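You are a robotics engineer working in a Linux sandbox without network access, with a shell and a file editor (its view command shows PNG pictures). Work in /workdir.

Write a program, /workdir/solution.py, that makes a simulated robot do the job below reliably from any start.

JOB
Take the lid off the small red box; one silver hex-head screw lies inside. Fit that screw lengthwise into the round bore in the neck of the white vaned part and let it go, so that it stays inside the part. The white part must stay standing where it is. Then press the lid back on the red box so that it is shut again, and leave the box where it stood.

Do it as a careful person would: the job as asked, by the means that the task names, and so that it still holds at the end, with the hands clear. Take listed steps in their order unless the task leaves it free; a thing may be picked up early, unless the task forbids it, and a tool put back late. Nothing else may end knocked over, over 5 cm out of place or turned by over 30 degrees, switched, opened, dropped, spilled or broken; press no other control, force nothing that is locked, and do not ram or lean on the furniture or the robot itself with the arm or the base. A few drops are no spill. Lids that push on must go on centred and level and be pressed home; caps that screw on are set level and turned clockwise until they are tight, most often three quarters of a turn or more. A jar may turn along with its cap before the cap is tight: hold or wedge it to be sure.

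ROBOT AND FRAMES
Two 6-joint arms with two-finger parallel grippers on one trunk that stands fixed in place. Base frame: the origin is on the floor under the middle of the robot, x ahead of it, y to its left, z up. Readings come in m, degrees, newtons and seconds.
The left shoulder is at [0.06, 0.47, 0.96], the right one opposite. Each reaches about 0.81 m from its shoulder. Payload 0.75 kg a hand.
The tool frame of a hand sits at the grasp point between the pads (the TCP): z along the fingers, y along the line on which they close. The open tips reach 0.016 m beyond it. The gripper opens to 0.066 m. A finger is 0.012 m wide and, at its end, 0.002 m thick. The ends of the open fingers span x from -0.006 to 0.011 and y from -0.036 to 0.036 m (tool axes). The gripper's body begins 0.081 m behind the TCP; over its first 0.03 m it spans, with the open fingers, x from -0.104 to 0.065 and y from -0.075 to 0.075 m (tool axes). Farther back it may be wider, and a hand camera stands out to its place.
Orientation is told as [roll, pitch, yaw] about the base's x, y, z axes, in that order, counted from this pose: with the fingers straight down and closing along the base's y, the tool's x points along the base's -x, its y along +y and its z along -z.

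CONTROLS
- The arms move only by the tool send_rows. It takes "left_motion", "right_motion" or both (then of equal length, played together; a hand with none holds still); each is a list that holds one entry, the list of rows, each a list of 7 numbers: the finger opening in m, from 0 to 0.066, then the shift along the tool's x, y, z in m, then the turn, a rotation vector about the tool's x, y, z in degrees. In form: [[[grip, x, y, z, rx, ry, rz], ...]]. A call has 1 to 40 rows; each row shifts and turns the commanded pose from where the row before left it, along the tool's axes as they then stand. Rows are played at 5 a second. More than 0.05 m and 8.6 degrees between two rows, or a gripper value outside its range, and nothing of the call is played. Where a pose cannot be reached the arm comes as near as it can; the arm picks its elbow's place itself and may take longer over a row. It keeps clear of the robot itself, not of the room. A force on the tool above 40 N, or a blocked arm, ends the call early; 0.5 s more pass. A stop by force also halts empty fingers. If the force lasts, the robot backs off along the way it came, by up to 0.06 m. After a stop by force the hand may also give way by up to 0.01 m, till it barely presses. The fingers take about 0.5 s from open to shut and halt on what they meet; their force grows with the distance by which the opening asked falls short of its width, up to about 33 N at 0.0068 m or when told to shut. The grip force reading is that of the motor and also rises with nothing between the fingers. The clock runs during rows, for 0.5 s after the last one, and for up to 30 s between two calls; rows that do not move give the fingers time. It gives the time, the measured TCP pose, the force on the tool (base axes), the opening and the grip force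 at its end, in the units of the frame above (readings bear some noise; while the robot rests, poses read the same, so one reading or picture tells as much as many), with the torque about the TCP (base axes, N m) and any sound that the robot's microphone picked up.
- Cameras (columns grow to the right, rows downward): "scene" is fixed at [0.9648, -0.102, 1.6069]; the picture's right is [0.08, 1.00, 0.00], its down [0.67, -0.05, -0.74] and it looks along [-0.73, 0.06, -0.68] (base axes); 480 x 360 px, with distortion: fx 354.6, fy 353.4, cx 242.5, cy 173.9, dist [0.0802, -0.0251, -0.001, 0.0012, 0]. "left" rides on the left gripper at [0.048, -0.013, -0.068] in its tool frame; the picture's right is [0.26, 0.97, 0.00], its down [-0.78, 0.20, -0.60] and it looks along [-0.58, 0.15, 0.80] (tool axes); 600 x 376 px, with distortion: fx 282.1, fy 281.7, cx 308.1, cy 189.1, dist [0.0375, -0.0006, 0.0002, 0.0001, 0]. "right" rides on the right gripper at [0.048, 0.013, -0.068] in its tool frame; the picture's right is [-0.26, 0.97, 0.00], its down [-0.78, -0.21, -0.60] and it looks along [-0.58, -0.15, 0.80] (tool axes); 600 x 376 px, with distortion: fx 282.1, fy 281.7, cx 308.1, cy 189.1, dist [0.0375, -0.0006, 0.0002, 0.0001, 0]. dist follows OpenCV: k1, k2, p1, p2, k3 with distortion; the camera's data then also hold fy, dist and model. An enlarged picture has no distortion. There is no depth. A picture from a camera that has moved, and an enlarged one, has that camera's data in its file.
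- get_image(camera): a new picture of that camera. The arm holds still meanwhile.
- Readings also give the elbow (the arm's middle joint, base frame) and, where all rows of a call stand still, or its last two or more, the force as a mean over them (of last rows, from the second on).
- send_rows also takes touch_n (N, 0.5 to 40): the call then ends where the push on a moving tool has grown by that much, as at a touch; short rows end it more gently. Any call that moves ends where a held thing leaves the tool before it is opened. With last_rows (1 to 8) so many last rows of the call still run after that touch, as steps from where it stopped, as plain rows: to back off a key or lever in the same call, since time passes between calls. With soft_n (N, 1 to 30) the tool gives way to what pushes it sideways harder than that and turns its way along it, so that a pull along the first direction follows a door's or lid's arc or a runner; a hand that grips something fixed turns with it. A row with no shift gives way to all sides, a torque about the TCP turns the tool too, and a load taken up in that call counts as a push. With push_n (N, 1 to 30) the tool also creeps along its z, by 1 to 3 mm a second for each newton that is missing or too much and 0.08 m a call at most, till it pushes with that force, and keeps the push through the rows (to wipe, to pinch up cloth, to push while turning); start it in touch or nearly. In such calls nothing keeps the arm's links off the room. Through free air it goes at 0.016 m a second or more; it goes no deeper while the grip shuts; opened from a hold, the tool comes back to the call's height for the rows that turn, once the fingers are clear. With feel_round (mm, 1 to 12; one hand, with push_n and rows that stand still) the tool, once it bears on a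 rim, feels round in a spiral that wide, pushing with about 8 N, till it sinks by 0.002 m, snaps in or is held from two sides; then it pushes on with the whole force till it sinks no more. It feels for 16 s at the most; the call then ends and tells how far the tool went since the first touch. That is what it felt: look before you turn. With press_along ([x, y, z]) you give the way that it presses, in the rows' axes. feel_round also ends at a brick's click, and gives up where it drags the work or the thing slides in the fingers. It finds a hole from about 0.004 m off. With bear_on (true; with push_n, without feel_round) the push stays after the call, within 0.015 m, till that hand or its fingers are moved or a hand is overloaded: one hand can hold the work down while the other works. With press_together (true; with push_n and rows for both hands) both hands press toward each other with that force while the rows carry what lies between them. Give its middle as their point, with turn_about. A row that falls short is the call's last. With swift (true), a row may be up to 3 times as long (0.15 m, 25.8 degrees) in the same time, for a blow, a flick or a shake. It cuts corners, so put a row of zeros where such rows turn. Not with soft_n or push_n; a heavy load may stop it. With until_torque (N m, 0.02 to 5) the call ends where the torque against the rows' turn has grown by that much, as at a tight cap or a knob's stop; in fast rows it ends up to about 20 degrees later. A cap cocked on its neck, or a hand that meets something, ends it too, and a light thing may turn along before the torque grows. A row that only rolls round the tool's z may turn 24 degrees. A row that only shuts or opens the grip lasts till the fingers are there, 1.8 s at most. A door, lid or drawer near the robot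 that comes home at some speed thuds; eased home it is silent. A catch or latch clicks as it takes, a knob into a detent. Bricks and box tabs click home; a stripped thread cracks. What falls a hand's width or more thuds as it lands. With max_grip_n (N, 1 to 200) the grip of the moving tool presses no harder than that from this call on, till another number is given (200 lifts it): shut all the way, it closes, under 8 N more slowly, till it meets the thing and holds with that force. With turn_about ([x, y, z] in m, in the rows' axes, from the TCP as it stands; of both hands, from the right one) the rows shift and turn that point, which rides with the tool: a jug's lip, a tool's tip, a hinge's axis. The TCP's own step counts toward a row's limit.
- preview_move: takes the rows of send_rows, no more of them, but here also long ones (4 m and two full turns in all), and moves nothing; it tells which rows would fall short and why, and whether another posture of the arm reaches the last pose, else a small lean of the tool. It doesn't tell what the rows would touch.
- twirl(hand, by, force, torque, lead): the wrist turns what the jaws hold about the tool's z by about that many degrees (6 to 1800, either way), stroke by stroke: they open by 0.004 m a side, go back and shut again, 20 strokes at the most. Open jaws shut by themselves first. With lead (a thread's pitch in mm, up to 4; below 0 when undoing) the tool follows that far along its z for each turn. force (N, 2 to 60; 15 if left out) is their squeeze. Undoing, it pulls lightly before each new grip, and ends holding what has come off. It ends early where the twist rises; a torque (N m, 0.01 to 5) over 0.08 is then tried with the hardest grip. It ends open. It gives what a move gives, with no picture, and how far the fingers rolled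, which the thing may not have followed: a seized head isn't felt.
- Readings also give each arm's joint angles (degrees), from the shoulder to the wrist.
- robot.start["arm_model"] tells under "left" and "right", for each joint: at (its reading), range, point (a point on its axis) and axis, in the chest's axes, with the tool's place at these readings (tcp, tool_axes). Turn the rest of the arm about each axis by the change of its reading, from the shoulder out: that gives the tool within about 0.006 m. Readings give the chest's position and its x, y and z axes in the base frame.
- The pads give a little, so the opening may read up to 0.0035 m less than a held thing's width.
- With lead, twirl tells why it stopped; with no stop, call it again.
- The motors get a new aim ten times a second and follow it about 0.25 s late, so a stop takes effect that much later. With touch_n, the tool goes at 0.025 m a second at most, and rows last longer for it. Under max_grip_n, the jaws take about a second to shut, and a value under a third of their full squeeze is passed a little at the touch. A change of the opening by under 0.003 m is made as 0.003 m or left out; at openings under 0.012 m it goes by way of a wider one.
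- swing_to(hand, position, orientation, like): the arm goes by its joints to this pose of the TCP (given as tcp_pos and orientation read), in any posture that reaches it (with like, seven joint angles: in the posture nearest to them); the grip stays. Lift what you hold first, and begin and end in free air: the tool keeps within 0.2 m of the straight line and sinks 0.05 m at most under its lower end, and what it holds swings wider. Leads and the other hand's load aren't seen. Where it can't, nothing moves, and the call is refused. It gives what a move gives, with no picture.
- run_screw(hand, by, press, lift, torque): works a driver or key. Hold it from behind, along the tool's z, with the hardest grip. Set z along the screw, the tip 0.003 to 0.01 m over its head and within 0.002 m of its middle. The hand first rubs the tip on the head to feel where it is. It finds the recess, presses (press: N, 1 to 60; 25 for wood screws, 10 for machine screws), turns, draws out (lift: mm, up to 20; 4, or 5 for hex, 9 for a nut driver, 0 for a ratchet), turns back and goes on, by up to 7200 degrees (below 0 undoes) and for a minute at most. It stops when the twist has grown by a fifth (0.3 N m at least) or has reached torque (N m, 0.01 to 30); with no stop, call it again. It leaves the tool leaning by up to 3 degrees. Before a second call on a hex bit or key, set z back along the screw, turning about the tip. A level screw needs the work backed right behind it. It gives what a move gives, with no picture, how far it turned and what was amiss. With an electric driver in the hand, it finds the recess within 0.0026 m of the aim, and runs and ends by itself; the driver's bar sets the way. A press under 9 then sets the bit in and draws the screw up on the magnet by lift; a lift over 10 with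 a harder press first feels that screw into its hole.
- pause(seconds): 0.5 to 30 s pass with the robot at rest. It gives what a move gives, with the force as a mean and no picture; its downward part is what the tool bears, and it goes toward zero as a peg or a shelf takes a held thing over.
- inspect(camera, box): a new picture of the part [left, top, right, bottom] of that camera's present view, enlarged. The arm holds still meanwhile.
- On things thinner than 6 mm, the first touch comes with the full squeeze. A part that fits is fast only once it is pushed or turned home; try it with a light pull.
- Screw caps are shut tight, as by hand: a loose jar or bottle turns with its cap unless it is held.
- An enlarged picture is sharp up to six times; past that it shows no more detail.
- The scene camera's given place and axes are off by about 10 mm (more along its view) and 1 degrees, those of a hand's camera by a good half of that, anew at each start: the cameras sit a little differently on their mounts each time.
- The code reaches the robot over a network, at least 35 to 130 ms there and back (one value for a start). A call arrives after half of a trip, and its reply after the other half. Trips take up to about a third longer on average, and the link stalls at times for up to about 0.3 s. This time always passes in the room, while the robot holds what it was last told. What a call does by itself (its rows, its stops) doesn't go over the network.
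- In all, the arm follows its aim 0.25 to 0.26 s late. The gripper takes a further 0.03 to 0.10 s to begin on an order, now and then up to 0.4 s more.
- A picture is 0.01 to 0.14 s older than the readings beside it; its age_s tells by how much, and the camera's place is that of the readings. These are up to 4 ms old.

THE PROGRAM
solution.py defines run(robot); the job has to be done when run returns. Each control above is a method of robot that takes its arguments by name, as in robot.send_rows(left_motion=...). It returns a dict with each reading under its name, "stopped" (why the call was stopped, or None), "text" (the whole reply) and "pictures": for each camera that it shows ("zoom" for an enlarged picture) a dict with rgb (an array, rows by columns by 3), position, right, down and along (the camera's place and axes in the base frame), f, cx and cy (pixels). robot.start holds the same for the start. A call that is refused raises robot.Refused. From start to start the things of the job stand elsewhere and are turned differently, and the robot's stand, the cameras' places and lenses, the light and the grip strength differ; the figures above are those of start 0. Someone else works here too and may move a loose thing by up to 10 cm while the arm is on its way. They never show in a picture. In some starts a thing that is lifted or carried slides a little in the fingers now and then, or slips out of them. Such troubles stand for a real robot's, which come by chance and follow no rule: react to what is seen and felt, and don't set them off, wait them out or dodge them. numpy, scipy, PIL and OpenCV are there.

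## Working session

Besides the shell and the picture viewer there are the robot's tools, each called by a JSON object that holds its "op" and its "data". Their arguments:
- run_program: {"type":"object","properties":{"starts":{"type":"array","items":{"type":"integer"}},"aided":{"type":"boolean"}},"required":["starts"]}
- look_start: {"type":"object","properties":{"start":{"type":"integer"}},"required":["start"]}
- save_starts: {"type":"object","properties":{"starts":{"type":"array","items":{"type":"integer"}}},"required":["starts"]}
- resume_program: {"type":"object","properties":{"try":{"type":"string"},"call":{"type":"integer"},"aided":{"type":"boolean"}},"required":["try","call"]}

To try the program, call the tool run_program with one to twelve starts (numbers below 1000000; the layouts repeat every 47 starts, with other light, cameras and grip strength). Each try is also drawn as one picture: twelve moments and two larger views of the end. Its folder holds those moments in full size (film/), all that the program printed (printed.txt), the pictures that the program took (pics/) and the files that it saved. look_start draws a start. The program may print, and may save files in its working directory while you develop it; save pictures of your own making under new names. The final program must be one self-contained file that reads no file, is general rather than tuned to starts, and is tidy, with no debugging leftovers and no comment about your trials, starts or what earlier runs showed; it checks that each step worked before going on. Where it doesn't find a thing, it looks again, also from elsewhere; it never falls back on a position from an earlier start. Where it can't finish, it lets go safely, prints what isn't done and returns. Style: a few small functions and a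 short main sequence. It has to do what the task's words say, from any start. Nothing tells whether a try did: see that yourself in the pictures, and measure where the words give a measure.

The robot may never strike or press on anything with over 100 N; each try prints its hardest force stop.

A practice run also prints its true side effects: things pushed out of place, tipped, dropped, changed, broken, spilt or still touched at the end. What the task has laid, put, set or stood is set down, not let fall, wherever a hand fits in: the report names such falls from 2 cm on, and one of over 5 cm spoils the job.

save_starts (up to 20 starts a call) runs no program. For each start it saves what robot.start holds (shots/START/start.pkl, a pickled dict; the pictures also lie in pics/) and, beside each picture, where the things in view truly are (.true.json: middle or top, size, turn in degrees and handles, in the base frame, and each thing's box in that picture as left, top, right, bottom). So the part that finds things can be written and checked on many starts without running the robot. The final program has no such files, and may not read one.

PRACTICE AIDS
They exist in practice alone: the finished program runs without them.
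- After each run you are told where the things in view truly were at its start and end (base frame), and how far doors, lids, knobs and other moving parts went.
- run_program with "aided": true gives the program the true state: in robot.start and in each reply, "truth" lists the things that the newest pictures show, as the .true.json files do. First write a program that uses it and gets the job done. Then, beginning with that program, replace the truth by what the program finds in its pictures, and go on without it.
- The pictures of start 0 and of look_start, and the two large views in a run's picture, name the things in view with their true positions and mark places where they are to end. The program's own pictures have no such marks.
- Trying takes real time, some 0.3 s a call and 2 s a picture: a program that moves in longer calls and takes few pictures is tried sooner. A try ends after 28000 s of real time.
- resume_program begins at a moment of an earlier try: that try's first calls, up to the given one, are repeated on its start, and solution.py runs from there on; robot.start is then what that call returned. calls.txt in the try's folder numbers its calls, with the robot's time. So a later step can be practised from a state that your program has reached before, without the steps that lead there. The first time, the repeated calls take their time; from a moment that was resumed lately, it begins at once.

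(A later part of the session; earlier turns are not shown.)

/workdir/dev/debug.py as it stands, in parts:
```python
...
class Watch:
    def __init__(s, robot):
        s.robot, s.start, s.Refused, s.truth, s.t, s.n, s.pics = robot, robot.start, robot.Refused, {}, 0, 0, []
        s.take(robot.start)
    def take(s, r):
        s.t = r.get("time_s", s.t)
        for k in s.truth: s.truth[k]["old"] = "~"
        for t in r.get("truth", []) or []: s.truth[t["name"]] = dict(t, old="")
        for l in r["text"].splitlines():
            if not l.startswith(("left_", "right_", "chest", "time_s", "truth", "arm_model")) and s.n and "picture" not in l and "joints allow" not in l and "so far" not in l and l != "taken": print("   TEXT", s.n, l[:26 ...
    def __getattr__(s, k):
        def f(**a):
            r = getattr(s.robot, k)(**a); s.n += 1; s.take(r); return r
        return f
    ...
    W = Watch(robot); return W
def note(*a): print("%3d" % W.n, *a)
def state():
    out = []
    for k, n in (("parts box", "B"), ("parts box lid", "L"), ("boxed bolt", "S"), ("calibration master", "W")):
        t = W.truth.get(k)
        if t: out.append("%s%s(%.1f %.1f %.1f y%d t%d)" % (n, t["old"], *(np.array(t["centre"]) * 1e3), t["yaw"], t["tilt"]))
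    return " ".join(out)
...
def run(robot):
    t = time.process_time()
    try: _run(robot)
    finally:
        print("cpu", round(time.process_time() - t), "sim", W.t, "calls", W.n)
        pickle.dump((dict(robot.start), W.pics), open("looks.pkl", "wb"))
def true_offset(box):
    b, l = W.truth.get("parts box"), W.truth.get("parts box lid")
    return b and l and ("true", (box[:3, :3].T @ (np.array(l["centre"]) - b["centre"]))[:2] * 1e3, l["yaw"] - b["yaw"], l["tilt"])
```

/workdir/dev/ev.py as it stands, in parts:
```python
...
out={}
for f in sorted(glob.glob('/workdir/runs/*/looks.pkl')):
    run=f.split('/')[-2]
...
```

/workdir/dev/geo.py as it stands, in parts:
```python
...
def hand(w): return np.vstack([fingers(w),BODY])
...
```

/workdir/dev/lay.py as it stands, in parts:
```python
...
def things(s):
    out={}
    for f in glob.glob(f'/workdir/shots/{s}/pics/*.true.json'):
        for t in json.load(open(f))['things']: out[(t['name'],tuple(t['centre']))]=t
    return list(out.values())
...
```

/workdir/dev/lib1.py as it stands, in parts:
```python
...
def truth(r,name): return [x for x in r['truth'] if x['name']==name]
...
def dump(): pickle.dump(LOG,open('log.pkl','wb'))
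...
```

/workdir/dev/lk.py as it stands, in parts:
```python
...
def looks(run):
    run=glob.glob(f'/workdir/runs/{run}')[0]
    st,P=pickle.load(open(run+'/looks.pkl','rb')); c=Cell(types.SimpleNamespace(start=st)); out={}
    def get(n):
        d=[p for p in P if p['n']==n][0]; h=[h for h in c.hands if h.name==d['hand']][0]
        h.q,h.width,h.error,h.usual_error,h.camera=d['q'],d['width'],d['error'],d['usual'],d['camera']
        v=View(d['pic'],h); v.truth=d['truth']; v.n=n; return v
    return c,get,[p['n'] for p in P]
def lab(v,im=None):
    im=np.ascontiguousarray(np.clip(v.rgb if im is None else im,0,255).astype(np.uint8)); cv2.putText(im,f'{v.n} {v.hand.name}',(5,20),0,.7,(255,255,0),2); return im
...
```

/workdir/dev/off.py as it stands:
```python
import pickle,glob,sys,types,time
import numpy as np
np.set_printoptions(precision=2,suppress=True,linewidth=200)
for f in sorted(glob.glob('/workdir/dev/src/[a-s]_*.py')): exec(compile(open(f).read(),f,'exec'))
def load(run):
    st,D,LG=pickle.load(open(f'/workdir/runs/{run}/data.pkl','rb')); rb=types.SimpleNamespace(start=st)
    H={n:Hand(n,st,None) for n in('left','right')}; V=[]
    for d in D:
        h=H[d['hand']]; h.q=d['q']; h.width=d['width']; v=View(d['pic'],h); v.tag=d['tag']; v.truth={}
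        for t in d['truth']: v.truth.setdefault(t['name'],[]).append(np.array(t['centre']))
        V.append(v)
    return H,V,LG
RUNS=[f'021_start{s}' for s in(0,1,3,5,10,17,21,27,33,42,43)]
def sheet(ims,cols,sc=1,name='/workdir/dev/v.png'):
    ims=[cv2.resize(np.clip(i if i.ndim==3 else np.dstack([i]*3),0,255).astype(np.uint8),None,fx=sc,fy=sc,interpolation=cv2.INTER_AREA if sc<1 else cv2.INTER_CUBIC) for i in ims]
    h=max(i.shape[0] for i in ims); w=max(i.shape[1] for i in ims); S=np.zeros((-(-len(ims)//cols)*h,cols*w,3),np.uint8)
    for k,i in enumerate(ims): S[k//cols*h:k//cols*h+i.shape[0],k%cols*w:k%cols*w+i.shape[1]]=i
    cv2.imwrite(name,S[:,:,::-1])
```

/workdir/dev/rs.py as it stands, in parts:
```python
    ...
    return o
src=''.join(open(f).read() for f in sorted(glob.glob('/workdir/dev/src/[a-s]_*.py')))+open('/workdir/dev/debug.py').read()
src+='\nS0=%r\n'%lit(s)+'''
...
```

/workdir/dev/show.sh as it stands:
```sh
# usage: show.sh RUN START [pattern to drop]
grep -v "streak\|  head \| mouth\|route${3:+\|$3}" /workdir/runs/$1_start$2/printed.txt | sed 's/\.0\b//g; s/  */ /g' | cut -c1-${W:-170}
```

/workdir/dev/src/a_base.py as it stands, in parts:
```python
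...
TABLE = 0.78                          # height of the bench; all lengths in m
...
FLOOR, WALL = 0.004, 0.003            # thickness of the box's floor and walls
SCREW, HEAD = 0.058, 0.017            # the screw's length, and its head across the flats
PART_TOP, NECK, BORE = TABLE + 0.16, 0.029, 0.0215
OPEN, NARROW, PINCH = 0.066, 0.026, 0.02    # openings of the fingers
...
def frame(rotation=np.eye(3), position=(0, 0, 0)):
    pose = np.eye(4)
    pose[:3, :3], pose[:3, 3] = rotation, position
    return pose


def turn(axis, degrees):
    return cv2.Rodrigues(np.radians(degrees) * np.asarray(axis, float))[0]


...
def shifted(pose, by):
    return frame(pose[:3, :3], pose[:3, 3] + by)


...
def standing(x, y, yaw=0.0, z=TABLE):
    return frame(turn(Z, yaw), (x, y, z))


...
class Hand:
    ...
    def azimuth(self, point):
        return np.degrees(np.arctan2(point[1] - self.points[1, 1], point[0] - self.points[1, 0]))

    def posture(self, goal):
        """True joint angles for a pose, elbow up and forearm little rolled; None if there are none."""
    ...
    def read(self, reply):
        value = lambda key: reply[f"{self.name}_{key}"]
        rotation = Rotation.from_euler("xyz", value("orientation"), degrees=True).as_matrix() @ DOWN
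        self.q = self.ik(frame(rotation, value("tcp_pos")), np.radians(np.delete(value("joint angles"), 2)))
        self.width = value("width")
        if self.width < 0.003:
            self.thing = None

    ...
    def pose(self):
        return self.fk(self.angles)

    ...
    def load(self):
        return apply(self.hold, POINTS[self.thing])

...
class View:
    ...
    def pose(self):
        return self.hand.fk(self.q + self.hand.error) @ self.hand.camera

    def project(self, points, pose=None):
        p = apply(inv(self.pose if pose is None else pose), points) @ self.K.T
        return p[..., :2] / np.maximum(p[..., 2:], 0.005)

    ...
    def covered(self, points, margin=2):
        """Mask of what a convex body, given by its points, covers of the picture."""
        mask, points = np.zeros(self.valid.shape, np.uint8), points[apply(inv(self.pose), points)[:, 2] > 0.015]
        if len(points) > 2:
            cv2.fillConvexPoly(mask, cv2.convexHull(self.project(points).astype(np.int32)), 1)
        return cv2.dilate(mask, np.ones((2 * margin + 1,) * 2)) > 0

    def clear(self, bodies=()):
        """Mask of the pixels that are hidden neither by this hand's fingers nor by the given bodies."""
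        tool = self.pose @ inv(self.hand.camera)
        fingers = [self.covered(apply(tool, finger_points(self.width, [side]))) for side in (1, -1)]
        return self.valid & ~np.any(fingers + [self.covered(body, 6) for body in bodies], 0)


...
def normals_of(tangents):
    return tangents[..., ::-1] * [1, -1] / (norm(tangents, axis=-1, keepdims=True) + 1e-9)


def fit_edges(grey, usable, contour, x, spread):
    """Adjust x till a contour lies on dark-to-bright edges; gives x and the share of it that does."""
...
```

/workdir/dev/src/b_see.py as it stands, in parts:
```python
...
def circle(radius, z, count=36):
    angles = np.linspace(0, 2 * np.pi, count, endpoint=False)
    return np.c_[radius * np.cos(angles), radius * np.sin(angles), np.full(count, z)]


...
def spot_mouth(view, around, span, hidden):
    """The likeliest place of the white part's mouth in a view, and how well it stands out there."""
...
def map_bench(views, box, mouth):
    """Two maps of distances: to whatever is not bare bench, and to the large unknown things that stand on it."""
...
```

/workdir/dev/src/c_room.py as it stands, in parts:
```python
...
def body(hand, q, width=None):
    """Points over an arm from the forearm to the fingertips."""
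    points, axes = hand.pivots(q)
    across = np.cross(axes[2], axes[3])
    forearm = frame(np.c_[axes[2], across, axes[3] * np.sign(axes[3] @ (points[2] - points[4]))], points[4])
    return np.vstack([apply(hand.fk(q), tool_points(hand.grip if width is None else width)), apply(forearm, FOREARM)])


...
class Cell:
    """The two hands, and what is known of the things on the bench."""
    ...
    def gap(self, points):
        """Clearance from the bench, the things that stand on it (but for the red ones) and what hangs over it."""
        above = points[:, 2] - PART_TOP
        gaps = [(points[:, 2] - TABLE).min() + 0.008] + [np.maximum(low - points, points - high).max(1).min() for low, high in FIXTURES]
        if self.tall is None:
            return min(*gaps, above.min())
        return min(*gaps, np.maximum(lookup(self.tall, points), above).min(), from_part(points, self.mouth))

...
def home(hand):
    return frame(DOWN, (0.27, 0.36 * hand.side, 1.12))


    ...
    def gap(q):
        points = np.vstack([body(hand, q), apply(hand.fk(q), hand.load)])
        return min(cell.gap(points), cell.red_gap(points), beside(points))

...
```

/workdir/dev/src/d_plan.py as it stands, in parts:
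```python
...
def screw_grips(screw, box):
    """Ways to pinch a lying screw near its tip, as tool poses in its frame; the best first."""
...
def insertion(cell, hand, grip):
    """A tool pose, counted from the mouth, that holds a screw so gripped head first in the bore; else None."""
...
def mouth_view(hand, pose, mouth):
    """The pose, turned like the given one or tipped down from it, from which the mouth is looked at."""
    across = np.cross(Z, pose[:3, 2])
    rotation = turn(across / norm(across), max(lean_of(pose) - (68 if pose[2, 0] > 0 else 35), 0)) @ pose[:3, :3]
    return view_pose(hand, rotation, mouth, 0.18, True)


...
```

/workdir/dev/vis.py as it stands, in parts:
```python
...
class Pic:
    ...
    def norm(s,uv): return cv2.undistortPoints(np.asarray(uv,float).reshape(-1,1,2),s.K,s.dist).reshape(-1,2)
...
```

View /workdir/runs/116_start104/film.png

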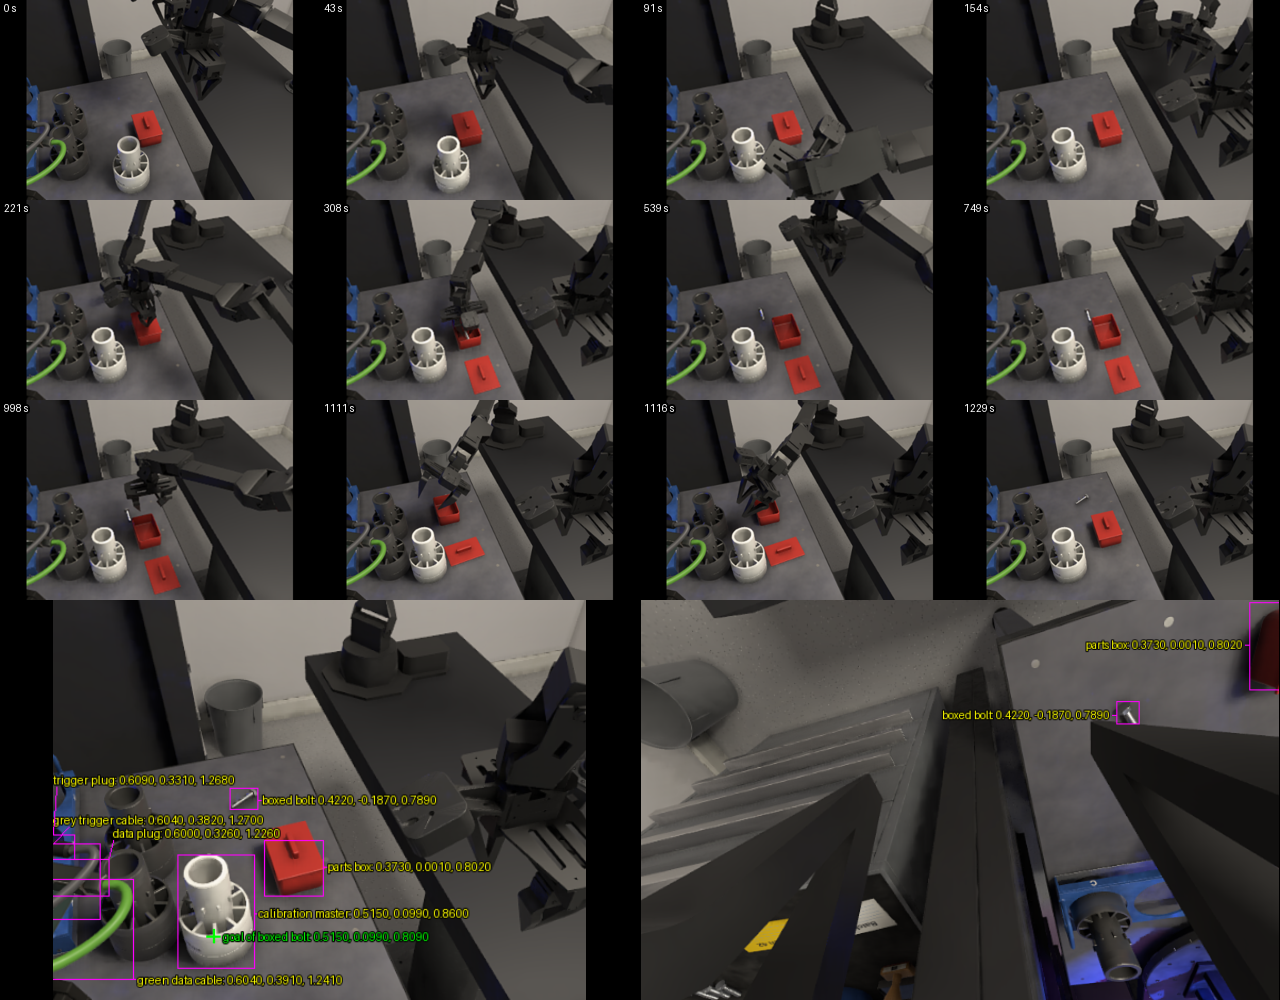

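```bash
cd /workdir && cat dev/lk.py; sed -n 1,40p dev/p2.py; W=200 bash dev/show.sh 116 107 | sed -n 22,48p; grep -o '"goal[^}]*' shots/0/*.true.json shots/0/pics/*.true.json 2>/dev/null| head -3
```

```text
def note(*a): print(*a)
exec(open('/workdir/dev/off.py').read())
def looks(run):
    run=glob.glob(f'/workdir/runs/{run}')[0]
    st,P=pickle.load(open(run+'/looks.pkl','rb')); c=Cell(types.SimpleNamespace(start=st)); out={}
    def get(n):
        d=[p for p in P if p['n']==n][0]; h=[h for h in c.hands if h.name==d['hand']][0]
        h.q,h.width,h.error,h.usual_error,h.camera=d['q'],d['width'],d['error'],d['usual'],d['camera']
        v=View(d['pic'],h); v.truth=d['truth']; v.n=n; return v
    return c,get,[p['n'] for p in P]
def lab(v,im=None):
    im=np.ascontiguousarray(np.clip(v.rgb if im is None else im,0,255).astype(np.uint8)); cv2.putText(im,f'{v.n} {v.hand.name}',(5,20),0,.7,(255,255,0),2); return im
if __name__=='__main__':
    c,get,ns=looks(sys.argv[1]); print(ns)
    sel=[n for n in ns if int(sys.argv[2])<=n<=int(sys.argv[3])]
    sheet([lab(get(n)) for n in sel],3,float(sys.argv[4]) if len(sys.argv)>4 else .75)
def note(*a): pass
exec(open('/workdir/dev/off.py').read())
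sys.path.insert(0,'/workdir/dev'); from lay import things
def fake(s):
    st=pickle.load(open(f'/workdir/shots/{s}/start.pkl','rb')); c=Cell(types.SimpleNamespace(start=st))
    th=things(s)+(things(s+47) if s+47<60 else []); g=lambda n:sorted({tuple(t['centre'][:2]) for t in th if t['name']==n})
    b=g('parts box')[0]; w=g('calibration master')[0]; cs=[x for x in g('swirler casting') if x[0]<.72]
    nom=min((.38,.43,.48),key=lambda x:abs(x-b[0])) if not cs else round(cs[0][0]-.18,2)
    if not cs: cs=[(nom+.18,-.135),(nom+.19,.005)]
    if len(cs)==1 and cs[0][1]>-.05: cs=[(cs[0][0]-.01,cs[0][1]-.14),cs[0]]; nom=cs[0][0]-.18
    c.box=standing(*b); c.mouth=np.r_[w,PART_TOP]; P=BENCH[...,:2]
    tall=np.any([norm(P-x,axis=2)<.055 for x in cs],0)|(P[...,0]>nom+.28)
    right=min(max(cs[0][1]-.215,-.43),b[1]-.1)
    taken=tall|(P[...,0]<nom-.16)|(P[...,1]<right)|(norm(P-w,axis=2)<.06)
    for h in c.hands: h.q=h.posture(home(h))
    c.free,c.tall=[CELL*distance_transform_edt(~m) for m in(taken,tall)]
    return c
if __name__=='__main__':
  for s in map(int,sys.argv[1:]):
    c=fake(s); t=time.time()
    try:
        box=c.box; stand=box if opening_plan(c,box) else working_place(c); A,grip,push,inw=opening_plan(c,stand); c.box=stand
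        ang=lambda p:(round(np.degrees(np.arctan2(p[1,2],p[0,2]))),round(np.degrees(np.arccos(-p[2,2]))))
        A.q=A.posture(lid_on(stand)@grip); spot=first(bare_spots(c,A,grip,stand)); B=c.other(A)
        print(s,box[:2,3],c.mouth[:2],A.name,'lean',ang(grip)[1],'stand',(stand-box)[:2,3],round(yaw_of(stand)),'push',ang(push),round(np.degrees(np.arccos(abs(push[2,0])/np.sqrt(1-push[2,2]**2)*.9999))),np.degrees(B.posture(stand@push)).round(),'spot',(spot-stand)[:2,3],round(yaw_of(spot)),end=' ')
        for h in c.hands: h.q=h.posture(home(h))
        for y in (.005,.018):
            g=screw_plan(c,stand@frame(position=(0,y,FLOOR)),stand)
            if g is not None: h,g=g; p=insertion(c,h,g); d=round(p[2,3],3); print('|',h.name[0],ang(g),round(g[1,3],3),'ins',ang(p),'up' if p[2,0]>0 else 'down',d,end=' ')
            else: print('| NONE',end=' ')
        print(round(time.time()-t,1))
    except Trouble as e: print(s,c.box[:2,3],c.mouth[:2],e,round(time.time()-t,1))
 99 pry 9 0 4 [7.1 6.7 5.8] B(437 -133 813 y-90 t1) L(436 -133 845 y-90 t1) W(49
100 pry 9 0 3 [8.5 8. 6.1] B(438 -135 813 y-91 t1) L(437 -135 846 y-91 t1) W(49
 TEXT 101 heard: pop
101 pry 9 14 0 [16.6 13.9 4.6] B(439 -141 802 y-88 t0) L(438 -136 847 y-91 t1) W(49
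101 drawing back B(439 -141 802 y-88 t0) L(438 -136 847 y-91 t1) W(49
103 drawn back B(439 -141 802 y-88 t0) L(432 -128 848 y-90 t1) W(49
105 lifted B(439 -141 802 y-88 t0) L(433 -128 874 y-90 t1) W(496 136 860 y-8 t0)
116 laid lid [ -0. -160.] B(439 -141 802 y-88 t0) L(434 -298 790 y-89 t0) S(431 -126 791 y-86 t60) W(496 136 860 y-8 t0)
119 done take_lid_off B(439 -141 802 y-88 t0) L(434 -298 790 y-89 t0) S(431 -126 791 y-86 t60) W(496 136 860 y-8 t0)
121 screw True [-5.4 15.2] 2.7 B(439 -141 802 y-88 t0) L(434 -298 790 y-89 t0) S(431 -126 791 y-86 t60) W(496 136 860 y-8 t0)
124 located box right [5.7 0.4] 0.6 [ 0. 0.4 0. 0.2 -0.5 -0.1] ('off', array([2.9, 1.3]))
131 at screw right -0.013212167151935844 0.14 [2.3 0.4 1.8] B(439 -142 802 y-88 t0) L(434 -298 790 y-89 t0) S(431 -127 791 y-86 t60) W(496 136 860 y-8 t0)
133 gripped screw 0.0084 B(443 -140 802 y-89 t0) L(434 -298 790 y-89 t0) S(436 -125 792 y-89 t60) W(496 136 860 y-8 t0)
 TEXT 139 stopped in row 3 (right hand): the force on the tool passed its limit at 40 N (the readings are from after the stop); the commanded pose is now the measured one
fit_screw: stopped in row 3 (right hand): the force on the tool passed its limit at 40 N (the readings are from after the stop); the commanded pose is now the measured one
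139 B(443 -140 802 y-89 t0) L(434 -298 790 y-89 t0) S(509 49 1035 y-126 t74) W(496 136 860 y-8 t0)
142 done clear_hands B(443 -140 802 y-89 t0) L(434 -298 790 y-89 t0) S(281 -360 1104 y176 t76) W(496 136 860 y-8 t0)
149 glance 6 t81) W(496 136 860 y-8 t0)
158 glance 7 t92) W(496 136 860 y-8 t0)
168 over bore B(443 -140 802 y-89 t0) L~(434 -298 790 y-89 t0) S(497 144 979 y44 t92) W(496 136 860 y-8 t0)
170 in bore 0.0084 [ 0.3 -1.4 -5.7] B(443 -140 802 y-89 t0) L~(434 -298 790 y-89 t0) S(498 142 932 y48 t92) W(496 136 860 y-8 t0)
 TEXT 172 heard: thud
172 released 0.0264 B(443 -140 802 y-89 t0) L~(434 -298 790 y-89 t0) S(497 135 834 y21 t94) W(496 136 860 y-7 t0)
173 released 0 B(443 -140 802 y-89 t0) L~(434 -298 790 y-89 t0) S(496 135 834 y30 t94) W(496 136 860 y-7 t0)
177 clutter [19, 8, 2, 0]
177 done fit_screw B(443 -140 802 y-89 t0) L(434 -298 790 y-89 t0) S(496 135 834 y30 t94) W(496 136 860 y-7 t0)
179 shutting right 0
```

```bash
cd /workdir && python3 - <<'E'
s=open('dev/debug.py').read()
s=s.replace('''def note(*a): print("%3d" % W.n, *a)''','''import builtins
LOG = []
def print(*a): LOG.append(" ".join(map(str, a)))
def note(*a): print("%3d" % W.n, *a)
_init = Cell.__init__
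def _keep(self, robot):
    global CELL_; _init(self, robot); CELL_ = self
Cell.__init__ = _keep
def cell_state():
    c = CELL_
    return dict(box=c.box, lid=c.lid, mouth=c.mouth, shut=c.shut, home=c.home, hands=[dict(q=h.q, error=h.error, usual_error=h.usual_error, camera=h.camera, thing=h.thing, hold=h.hold, width=h.width, grip=h.grip) for h in c.hands])''')
s=s.replace("r = getattr(s.robot, k)(**a); s.n += 1; s.take(r); return r","before = cell_state(); r = getattr(s.robot, k)(**a); s.n += 1; s.take(r); s.states[s.n] = dict(before, call=k, truth={k: dict(v) for k, v in s.truth.items()}); return r")
s=s.replace("        s.take(robot.start)","        s.states = {}; s.take(robot.start)")
s=s.replace('''        pickle.dump((dict(robot.start), W.pics), open("looks.pkl", "wb"))''','''        pickle.dump((dict(robot.start), W.pics), open("looks.pkl", "wb"))
        pickle.dump((W.states, CELL_.free, CELL_.tall), open("states.pkl", "wb"))
        open("log.txt", "w").write("\\n".join(LOG) + "\\n")
        builtins.print("\\n".join(l[:110] for l in LOG if not l.lstrip()[:1].isdigit() and "TEXT" not in l), "|", state())''')
open('dev/debug.py','w').write(s)
E
sed -i 's#/printed.txt#/log.txt#' dev/show.sh; for r in runs/11[4-6]_*; do cp $r/printed.txt $r/log.txt; done
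cat dev/off.py; ls runs/116_start107/film; sed -n 132,143p runs/116_start107/calls.txt | tr '\n' ';'
python3 dev/lk.py 116_start104 152 160 0.6
```

```text
import pickle,glob,sys,types,time
import numpy as np
np.set_printoptions(precision=2,suppress=True,linewidth=200)
for f in sorted(glob.glob('/workdir/dev/src/[a-s]_*.py')): exec(compile(open(f).read(),f,'exec'))
def load(run):
    st,D,LG=pickle.load(open(f'/workdir/runs/{run}/data.pkl','rb')); rb=types.SimpleNamespace(start=st)
    H={n:Hand(n,st,None) for n in('left','right')}; V=[]
    for d in D:
        h=H[d['hand']]; h.q=d['q']; h.width=d['width']; v=View(d['pic'],h); v.tag=d['tag']; v.truth={}
        for t in d['truth']: v.truth.setdefault(t['name'],[]).append(np.array(t['centre']))
        V.append(v)
    return H,V,LG
RUNS=[f'021_start{s}' for s in(0,1,3,5,10,17,21,27,33,42,43)]
def sheet(ims,cols,sc=1,name='/workdir/dev/v.png'):
    ims=[cv2.resize(np.clip(i if i.ndim==3 else np.dstack([i]*3),0,255).astype(np.uint8),None,fx=sc,fy=sc,interpolation=cv2.INTER_AREA if sc<1 else cv2.INTER_CUBIC) for i in ims]
    h=max(i.shape[0] for i in ims); w=max(i.shape[1] for i in ims); S=np.zeros((-(-len(ims)//cols)*h,cols*w,3),np.uint8)
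    for k,i in enumerate(ims): S[k//cols*h:k//cols*h+i.shape[0],k%cols*w:k%cols*w+i.shape[1]]=i
    cv2.imwrite(name,S[:,:,::-1])
00_0s.png
01_29s.png
02_81s.png
03_118s.png
04_166s.png
05_175s.png
06_199s.png
07_249s.png
08_309s.png
09_323s.png
10_405s.png
11_432s.png
132 264.4 s send_rows;133 265.4 s send_rows;134 267.2 s send_rows;135 272.5 s send_rows;136 272.6 s get_image;137 279.0 s send_rows;138 279.1 s get_image;139 280.7 s send_rows;140 281.4 s swing_to;141 282.2 s swing_to;142 289.7 s send_rows;143 298.5 s send_rows;[4, 6, 8, 11, 13, 15, 18, 20, 23, 26, 29, 33, 36, 39, 42, 45, 49, 55, 57, 66, 88, 99, 102, 130, 132, 134, 138, 142, 144, 146, 149, 151, 153, 157, 163, 165, 168, 171, 175, 177, 179, 182, 184, 186, 189, 193, 220, 222, 225, 228, 232, 234, 236, 239, 241, 243, 246, 251, 253, 256, 259, 263, 265, 267, 270, 272, 274, 278, 284, 286, 290, 296, 298, 301, 304, 308, 310, 312, 315, 317, 319, 323, 329, 331, 341, 359, 381, 387, 399, 401, 412, 425, 429, 444]
```

View /workdir/runs/116_start107/film.png

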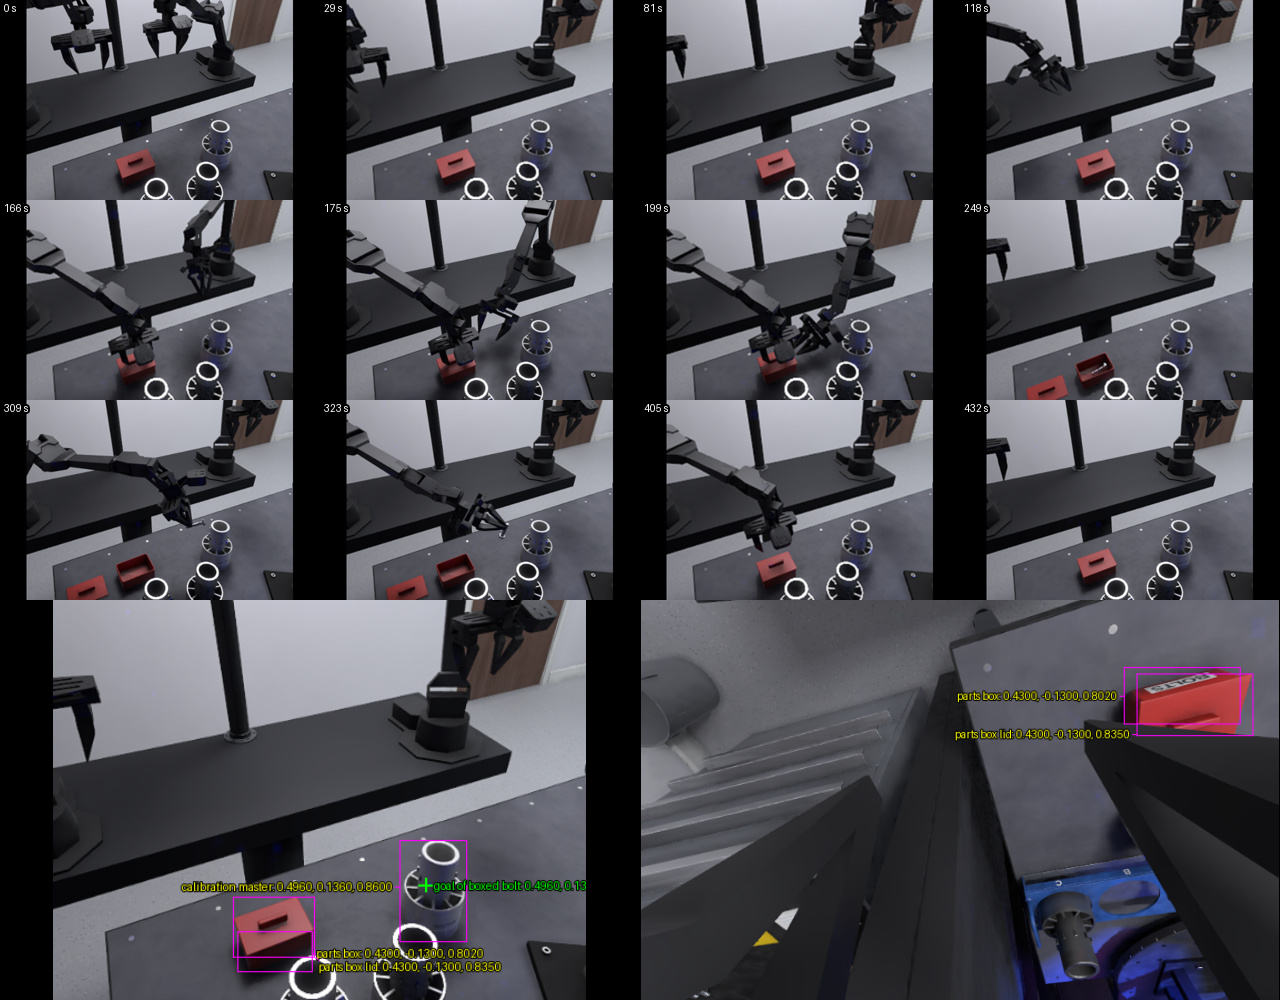

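```bash
cd /workdir && cat > /tmp/a.py <<'E'
exec(open('/workdir/dev/lk.py').read().split("if __name__")[0])
c,get,ns=looks('116_start107'); ims=[]
for n in (136,138):
    v=get(n); h=v.hand; ims.append(lab(v)); print(n,np.degrees(h.angles),h.pose[:3,3],h.pose[:3,2],h.pose[:3,0]); b=body(h,h.angles); print(b.max(0))
c,get,ns=looks('116_start104')
for n in (157,246,278,290,323,329,399):
    v=get(n); ims.append(lab(v))
sheet(ims,3,.75)
E
python3 /tmp/a.py; grep -n "streak\|head \| mouth" runs/116_start104/log.txt | awk -F: '{print $2}' | awk '$1==157||$1==246||$1==278||$1==290||$1==323||$1==153||$1==243||$1==154||$1==244' | cut -c1-80; grep "^13[5-9]" runs/116_start107/log.txt | cut -c1-100
```

```text
136 [  58.95   32.15   61.13   -7.86   31.9  -120.91] [0.42 0.1  1.05] [ 0.48  0.66 -0.57] [ 0.83 -0.15  0.53]
[0.45 0.14 1.22]
138 [48.03 42.08 39.57  4.51 58.83 -7.19] [0.5  0.04 1.03] [ 0.38  0.52 -0.77] [-0.45 -0.62 -0.64]
[0.54 0.07 1.23]
154    streak 0.0474 0.0048 123
154    head 0.03
154    streak 0.0368 0.0075 91
157    streak 0.0527 0.0049 835
157    head 0.39
244    streak 0.0483 0.0045 133
244    head -0.26
244    streak 0.037 0.0076 88
246    streak 0.0531 0.005 1144
246    head -0.37
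278    streak 0.0674 0.0065 712
278    head 0.53
290    streak 0.0512 0.0046 903
290    head -1.03
323    streak 0.0673 0.0064 661
323    head 0.36
136    no mouth 0.12
138    mouth [497.9 137.1 941.9] 0.96 0.61
138     route right 3
139      B(443.0 -140.0 802.0 y-89 t0) L(434.0 -298.0 790.0 y-89 t0) S(509.0 49.0 1035.0 y-126 t74) 
```

View /workdir/dev/v.png

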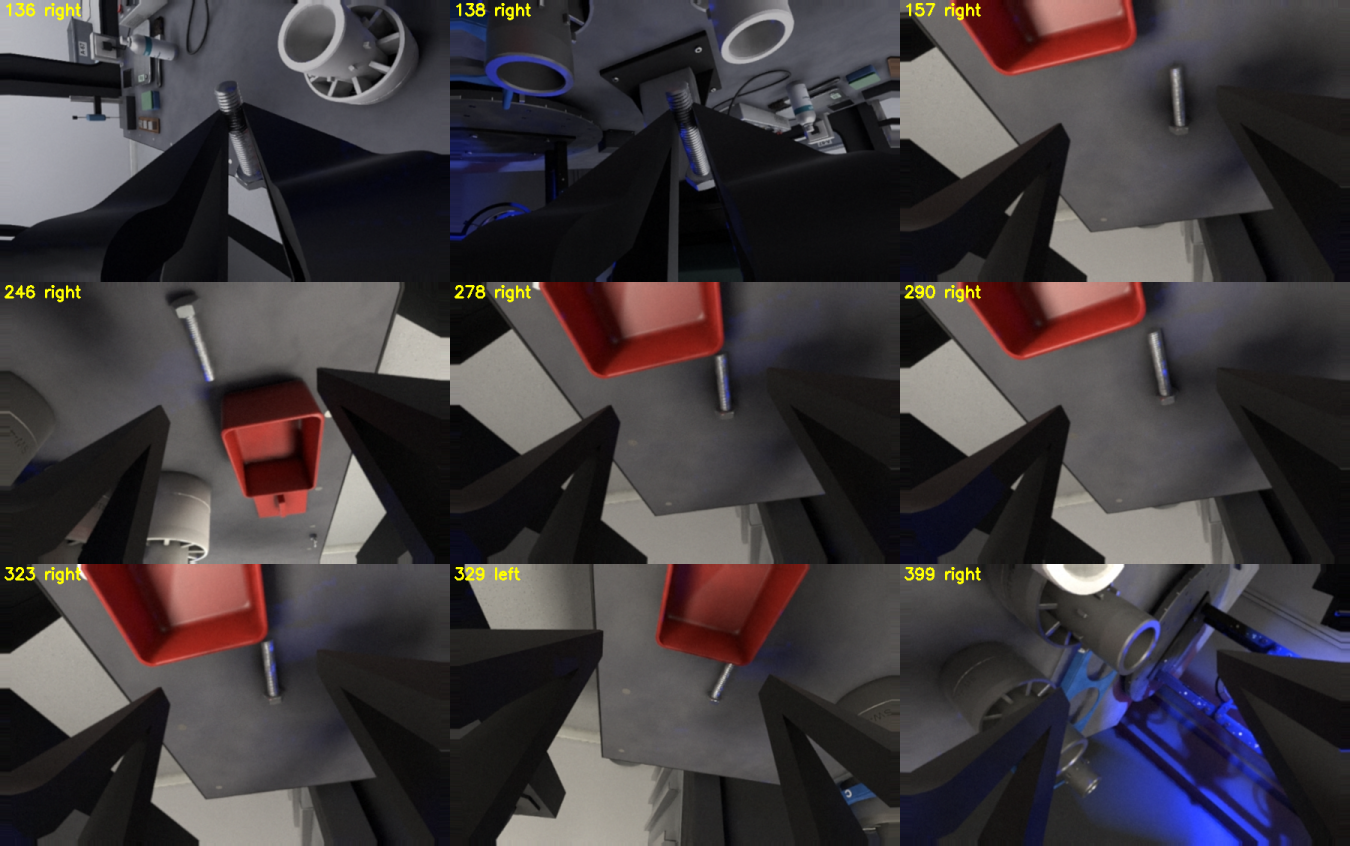

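```bash
cd /workdir && cat > /tmp/a.py <<'E'
exec(open('/workdir/dev/lk.py').read().split("if __name__")[0])
c,get,ns=looks('116_start104')
vs=[get(n) for n in ns if n<47]
for h in c.hands:
    v=[get(n) for n in (55,66)]
for h in c.hands: h.error=h.usual_error; h.q=h.posture(home(h))-h.error; h.grip=OPEN
box=standing(.378,.006,0); c.box=box
c.free,c.tall=map_bench(vs,box,np.array([.461,.156,PART_TOP]))
c.mouth=np.array([.52,.105,PART_TOP]); c.shut=False; c.lid=standing(.377,.17,0)
pickle.dump((c.free,c.tall),open('/tmp/m104.pkl','wb'))
im=np.dstack([(c.free>0)*255,(c.tall>0)*255,c.free*0])[::-1,::-1]
sheet([im],1,4)
screw=box@frame(position=(0,.014,FLOOR))
gs=screw_grips(screw,box); print(len(gs))
for c.caution in(1,.3):
  for h in c.hands:
    print(h.name,[int(insertion(c,h,g) is not None) for g in gs])
h=c.hands[0]; g=gs[0]
for g in gs[:4]:
  for depth,tilt,skew in product((.028,),(0,16),(0,20,-20,40,-40,60,-60)):
    upright = frame(turn(X, tilt - 90), (SCREW / 2 - depth) * Z) @ shifted(g, -HEAD / 2 * Z)
    heading = np.degrees(np.arctan2(upright[1, 2], upright[0, 2]))
    pose = frame(turn(Z, h.azimuth(c.mouth) + skew - heading)) @ upright
    at=lambda p:shifted(p,c.mouth)
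    P=[at(pose),at(shifted(pose,.043*Z)),mouth_view(h,pose,c.mouth)]
    out=[]
    for p in P:
        q=h.posture(p)
        out.append('noik' if q is None else '%.3f q4 %d'%(c.gap(body(h,q,PINCH)),np.degrees(q[4])))
    if g is gs[0] or g is gs[1]: print(tilt,skew,round(pose[2,2],2),round(pose[2,0],2),out)
E
python3 /tmp/a.py
```

```text
28
left [1, 1, 1, 1, 1, 1, 1, 1, 1, 1, 1, 1, 1, 1, 1, 1, 1, 1, 1, 1, 0, 0, 1, 0, 1, 1, 0, 0]
right [1, 0, 1, 0, 1, 1, 0, 0, 0, 1, 1, 0, 1, 0, 1, 1, 0, 1, 0, 0, 0, 0, 0, 0, 1, 0, 0, 0]
left [1, 1, 1, 1, 1, 1, 1, 1, 1, 1, 1, 1, 1, 1, 1, 1, 1, 1, 1, 1, 0, 0, 1, 1, 1, 1, 0, 0]
right [1, 0, 1, 0, 1, 1, 0, 0, 0, 1, 1, 0, 1, 0, 1, 1, 0, 1, 0, 0, 0, 0, 0, 1, 1, 0, 0, 0]
0 0 -0.14 0.99 ['noik', 'noik', '0.075 q4 -20']
0 20 -0.14 0.99 ['0.001 q4 -46', '0.042 q4 -41', '0.075 q4 -40']
0 -20 -0.14 0.99 ['0.001 q4 -46', '0.028 q4 -41', '0.075 q4 -30']
0 40 -0.14 0.99 ['0.001 q4 -59', '0.042 q4 -58', '0.075 q4 62']
0 -40 -0.14 0.99 ['0.000 q4 -59', '0.019 q4 -58', '0.065 q4 55']
0 60 -0.14 0.99 ['0.001 q4 77', '0.042 q4 77', '0.075 q4 85']
0 -60 -0.14 0.99 ['0.000 q4 77', '-0.012 q4 77', '0.009 q4 78']
16 0 -0.41 0.91 ['noik', 'noik', '0.075 q4 -16']
16 20 -0.41 0.91 ['0.007 q4 -27', '0.044 q4 -26', '0.075 q4 -39']
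16 -20 -0.41 0.91 ['0.007 q4 -27', '0.020 q4 -26', '0.075 q4 -27']
16 40 -0.41 0.91 ['0.007 q4 49', '0.045 q4 50', '0.075 q4 61']
16 -40 -0.41 0.91 ['0.007 q4 49', '-0.006 q4 50', '0.065 q4 54']
16 60 -0.41 0.91 ['0.007 q4 71', '0.043 q4 73', '0.075 q4 85']
16 -60 -0.41 0.91 ['-0.013 q4 71', '-0.015 q4 73', '0.006 q4 78']
0 0 -0.14 -0.99 ['0.006 q4 -39', '0.041 q4 -32', '-0.019 q4 45']
0 20 -0.14 -0.99 ['0.006 q4 -45', '0.044 q4 -40', '0.003 q4 46']
0 -20 -0.14 -0.99 ['0.006 q4 -45', '0.028 q4 -40', '-0.029 q4 55']
0 40 -0.14 -0.99 ['0.006 q4 -59', '0.046 q4 -58', '0.025 q4 59']
0 -40 -0.14 -0.99 ['0.002 q4 -59', '0.013 q4 -58', '-0.065 q4 73']
0 60 -0.14 -0.99 ['0.006 q4 77', '0.044 q4 77', '0.034 q4 77']
0 -60 -0.14 -0.99 ['0.000 q4 77', '-0.016 q4 77', 'noik']
16 0 -0.41 -0.91 ['0.008 q4 -12', '0.025 q4 -5', '-0.019 q4 45']
16 20 -0.41 -0.91 ['0.008 q4 -27', '0.032 q4 -26', '0.003 q4 46']
16 -20 -0.41 -0.91 ['0.008 q4 -27', '0.014 q4 -26', '-0.029 q4 55']
16 40 -0.41 -0.91 ['0.008 q4 48', '0.034 q4 50', '0.025 q4 59']
16 -40 -0.41 -0.91 ['0.008 q4 48', '-0.008 q4 50', '-0.065 q4 73']
16 60 -0.41 -0.91 ['0.008 q4 71', '0.033 q4 73', '0.034 q4 77']
16 -60 -0.41 -0.91 ['-0.013 q4 71', '-0.016 q4 73', 'noik']
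```

View /workdir/dev/v.png

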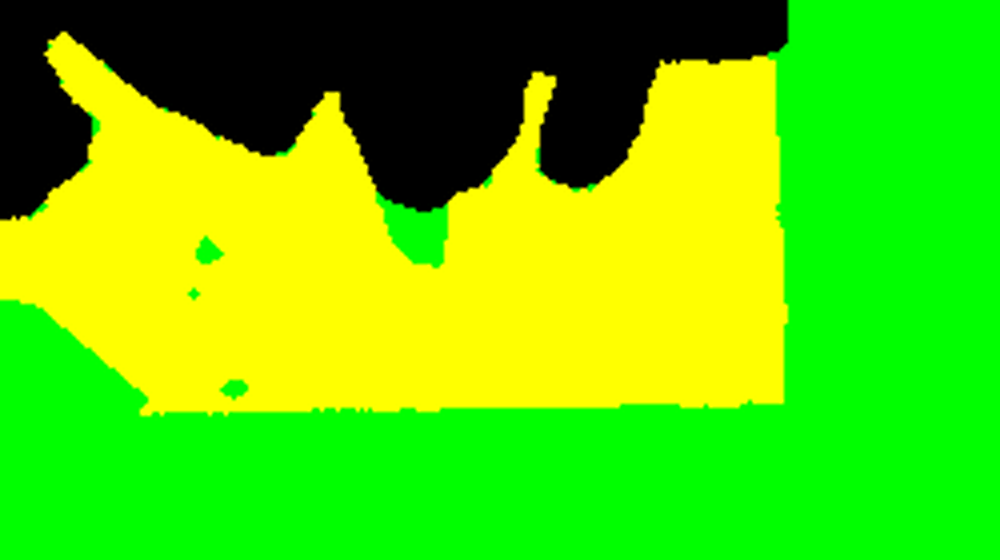

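```bash
cd /workdir && grep " mouth" runs/116_start104/log.txt | cut -c1-80; cat > /tmp/a.py <<'E'
exec(open('/workdir/dev/lk.py').read().split("if __name__")[0])
c,get,ns=looks('116_start104')
sheet([lab(get(n)) for n in (49,55,88)],3,.75)
E
python3 /tmp/a.py
```

```text
 47    mouth [462.3 158.9 938.7] 0.37 0.94
 49    mouth [521.2 108.5 939.2] 0.27 0.97
 55    mouth [519.1 106.2 939.8] 0.56 0.92
 88    mouth [626.3  65.5 939.9] 0.18 0.94
189    mouth [629.1  64.1 936.1] 0.29 0.8
399    mouth [625.7  62.2 937.4] 0.34 0.47
```

View /workdir/dev/v.png

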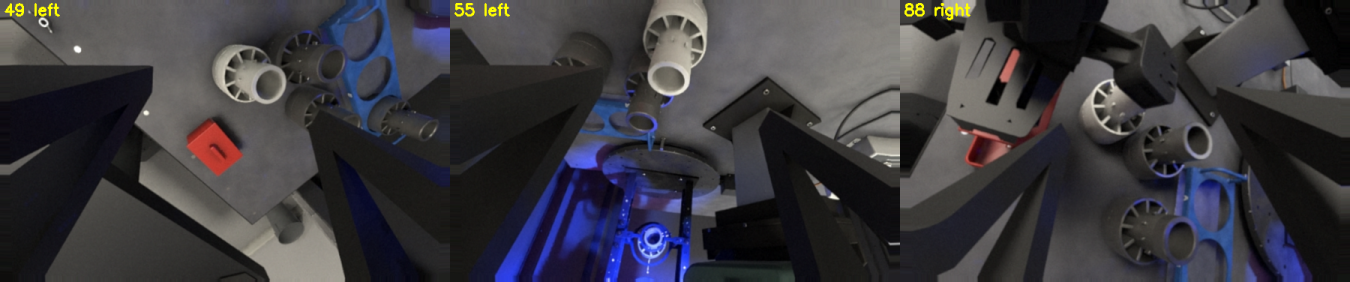

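```bash
cd /workdir && ls runs/*/looks.pkl | wc -l; du -sh runs; df -h /workdir | tail -1; cat dev/lay.py | head -20; cat > /tmp/w1.py <<'E'
exec(open('/workdir/dev/lk.py').read().split("if __name__")[0].replace("print(*a)","pass"))
sys.path.insert(0,'/workdir/dev'); from lay import things
import os
runs=sorted(os.path.basename(os.path.dirname(p)) for p in glob.glob('/workdir/runs/*/looks.pkl'))
# latest run per start
last={}
for r in runs:
    if os.path.getsize(f'/workdir/runs/{r}/looks.pkl')>1.5e7: last[int(r.split('start')[1])]=r
sel=sorted(last.items())[int(sys.argv[1])::2]
out=[]
for s,r in sel:
    L=s%47; th=things(L)+(things(L+47) if L+47<60 else [])
    cs=sorted({tuple(t['centre'][:2]) for t in th if t['name']=='swirler casting' and t['centre'][0]<.72})
    try: c,get,ns=looks(r)
    except Exception as e: continue
    last_n=ns[-1]; cal={}
    for n in ns[::-1]:
        v=get(n); cal.setdefault(v.hand.name,(v.hand.usual_error,v.hand.camera))
    for n in ns:
        v=get(n); h=v.hand
        if not np.any(h.usual_error): h.error=h.usual_error=cal[h.name][0]; h.camera=cal[h.name][1]
        w=v.truth.get('calibration master')
        for kind,p in ([('W',w['centre'][:2])] if w and not w['old'] else [])+[('C',x) for x in cs]:
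            m=np.r_[p,PART_TOP]; px=v.project(m[None])[0]
            if not(15<px[0]<585 and 15<px[1]<360) or not v.clear()[int(px[1]),int(px[0])]: continue
            def contour(x):
                pixels = [v.project(x + circle(radius, 0, 60)) for radius in (BORE, NECK)]
                normals = [side * normals_of(np.roll(p, -1, 0) - np.roll(p, 1, 0)) for p, side in zip(pixels, (-1, 1))]
                return np.vstack(pixels), np.vstack(normals)
            m0,score=spot_mouth(v,m,.021,())
            mm,share=fit_edges(v.grey,v.clear(),contour,m0,np.array([.02,.02,.008]))
            out.append(dict(run=r,n=n,kind=kind,m=mm,m0=m0,score=score,share=share,off=mm-m,err=h.error,cam=h.camera))
pickle.dump(out,open(f'/tmp/w1_{sys.argv[1]}.pkl','wb')); print(len(sel),len(out))
E
(python3 /tmp/w1.py 0 & python3 /tmp/w1.py 1; wait) 2>&1 | tail
```

```text
57
3.9G	runs
/dev/vda        252G  5.5G   76G   7% /
import json,glob,numpy as np,pickle
def things(s):
    out={}
    for f in glob.glob(f'/workdir/shots/{s}/pics/*.true.json'):
        for t in json.load(open(f))['things']: out[(t['name'],tuple(t['centre']))]=t
    return list(out.values())
if __name__=='__main__':
  rows=[]
  for s in range(47):
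    th=things(s)+(things(s+47) if s+47<60 else [])
    g=lambda n:sorted({tuple(t['centre'][:2]) for t in th if t['name']==n})
    b=g('parts box'); w=g('calibration master'); c=[x for x in g('swirler casting') if x[0]<.72]
    d=lambda p,sg:round(float(np.hypot(p[0]-.06,p[1]-.47*sg)),2)
    rows.append((b[0][1] if b else 9,s,b,w,c,[(d(p[0],1),d(p[0],-1)) for p in (b,w) if p]))
  for r in sorted(rows): print(*r[1:])
12 259
12 363
```

```bash
cd /workdir && cat > /tmp/w2.py <<'E'
exec(open('/workdir/dev/lk.py').read().split("if __name__")[0].replace("print(*a)","pass"))
D=pickle.load(open('/tmp/w1_0.pkl','rb'))+pickle.load(open('/tmp/w1_1.pkl','rb'))
D=[d for d in D if d['share']>.36 and abs(d['m'][2]-PART_TOP)<.025 and norm(d['off'][:2])<.02]
run=None; crops=[]
for d in D:
    if d['run']!=run: run=d['run']; c,get,ns=looks(run)
    v=get(d['n']); v.hand.error,v.hand.camera=d['err'],d['cam']; m=d['m']
    clear=v.clear(); light=np.log(cv2.GaussianBlur(v.rgb.min(2),(0,0),.8)+15)
    base=np.r_[m[:2],0]
    neck=v.covered(np.vstack([m+circle(.025,0),m+circle(.025,-.05)]),0); foot=v.covered(np.vstack([base+circle(.04,TABLE+.005),base+circle(.04,TABLE+.075)]),0); top=v.covered(m+circle(NECK,0),2)
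    bodym=(neck|foot)&~top&clear
    around=v.covered(base+circle(.16,TABLE),0)&~v.covered(np.vstack([base+circle(.06,TABLE),m+circle(.04,0),base+circle(.06,TABLE+.08)]),2)&clear
    rim=v.covered(m+circle(NECK-.0015,0),0)&~v.covered(m+circle(BORE+.0015,0),0)&clear
    bore=v.covered(m+circle(BORE-.003,0),0)&clear
    P=lambda k,q: np.percentile(light[k],q) if k.sum()>10 else np.nan
    d.update(n_body=bodym.sum(),b50=P(bodym,50),b75=P(bodym,75),b90=P(bodym,90),ar=P(around,50),all=P(clear,50),rim=P(rim,50),bore=P(bore,50),bore75=P(bore,75),both=P(bodym|bore,60))
    px=v.project(m[None])[0].astype(int); im=np.pad(v.rgb,((90,90),(90,90),(0,0)))[px[1]:px[1]+180,px[0]:px[0]+180]; d['crop']=im.astype(np.uint8)
pickle.dump(D,open('/tmp/w2.pkl','wb'))
E
python3 /tmp/w2.py; cat > /tmp/w3.py <<'E'
import pickle,numpy as np
np.set_printoptions(precision=2,suppress=True,linewidth=200)
D=pickle.load(open('/tmp/w2.pkl','rb'))
for name,f in dict(score=lambda d:d['score'],b50a=lambda d:d['b50']-d['ar'],b75a=lambda d:d['b75']-d['ar'],b90a=lambda d:d['b90']-d['ar'],b75all=lambda d:d['b75']-d['all'],rim=lambda d:d['rim']-d['all'],rima=lambda d:d['rim']-d['ar'],bore=lambda d:d['bore']-d['ar'],bore75=lambda d:d['bore75']-d['ar'],both=lambda d:d['both']-d['ar'],bothall=lambda d:d['both']-d['all']).items():
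    w=np.array([f(d) for d in D if d['kind']=='W']); c=np.array([f(d) for d in D if d['kind']=='C'])
    print(name,len(w),np.isnan(w).sum(),np.nanpercentile(w,[0,1,5,10,50]),'|',len(c),np.nanpercentile(c,[50,90,95,99,100]))
E
python3 /tmp/w3.py
```

```text
score 316 0 [0.03 0.09 0.17 0.21 0.46] | 129 [0.03 0.1  0.15 0.32 0.36]
b50a 316 2 [-0.66 -0.59 -0.28 -0.12  0.33] | 129 [-0.26 -0.07 -0.04  0.24  0.6 ]
b75a 316 2 [-0.27 -0.18  0.06  0.24  0.5 ] | 129 [-0.16  0.04  0.14  0.37  0.7 ]
b90a 316 2 [-0.11  0.08  0.23  0.39  0.6 ] | 129 [-0.05  0.21  0.25  0.69  1.31]
b75all 316 2 [-0.23 -0.16  0.14  0.24  0.54] | 129 [-0.13  0.16  0.27  0.53  1.26]
rim 316 0 [0.41 0.47 0.58 0.64 0.81] | 129 [0.08 0.27 0.36 0.69 0.72]
rima 316 0 [0.27 0.48 0.56 0.59 0.77] | 129 [0.06 0.25 0.41 0.55 0.79]
bore 316 0 [-0.52 -0.41 -0.24 -0.18  0.13] | 129 [-0.28 -0.03  0.09  0.16  0.25]
bore75 316 0 [-0.43 -0.24 -0.09 -0.03  0.24] | 129 [-0.21  0.12  0.21  0.34  0.36]
both 316 0 [-0.42 -0.33 -0.12 -0.06  0.3 ] | 129 [-0.23 -0.03 -0.    0.28  0.64]
bothall 316 0 [-0.46 -0.38 -0.12 -0.04  0.37] | 129 [-0.21  0.07  0.15  0.37  1.21]
```

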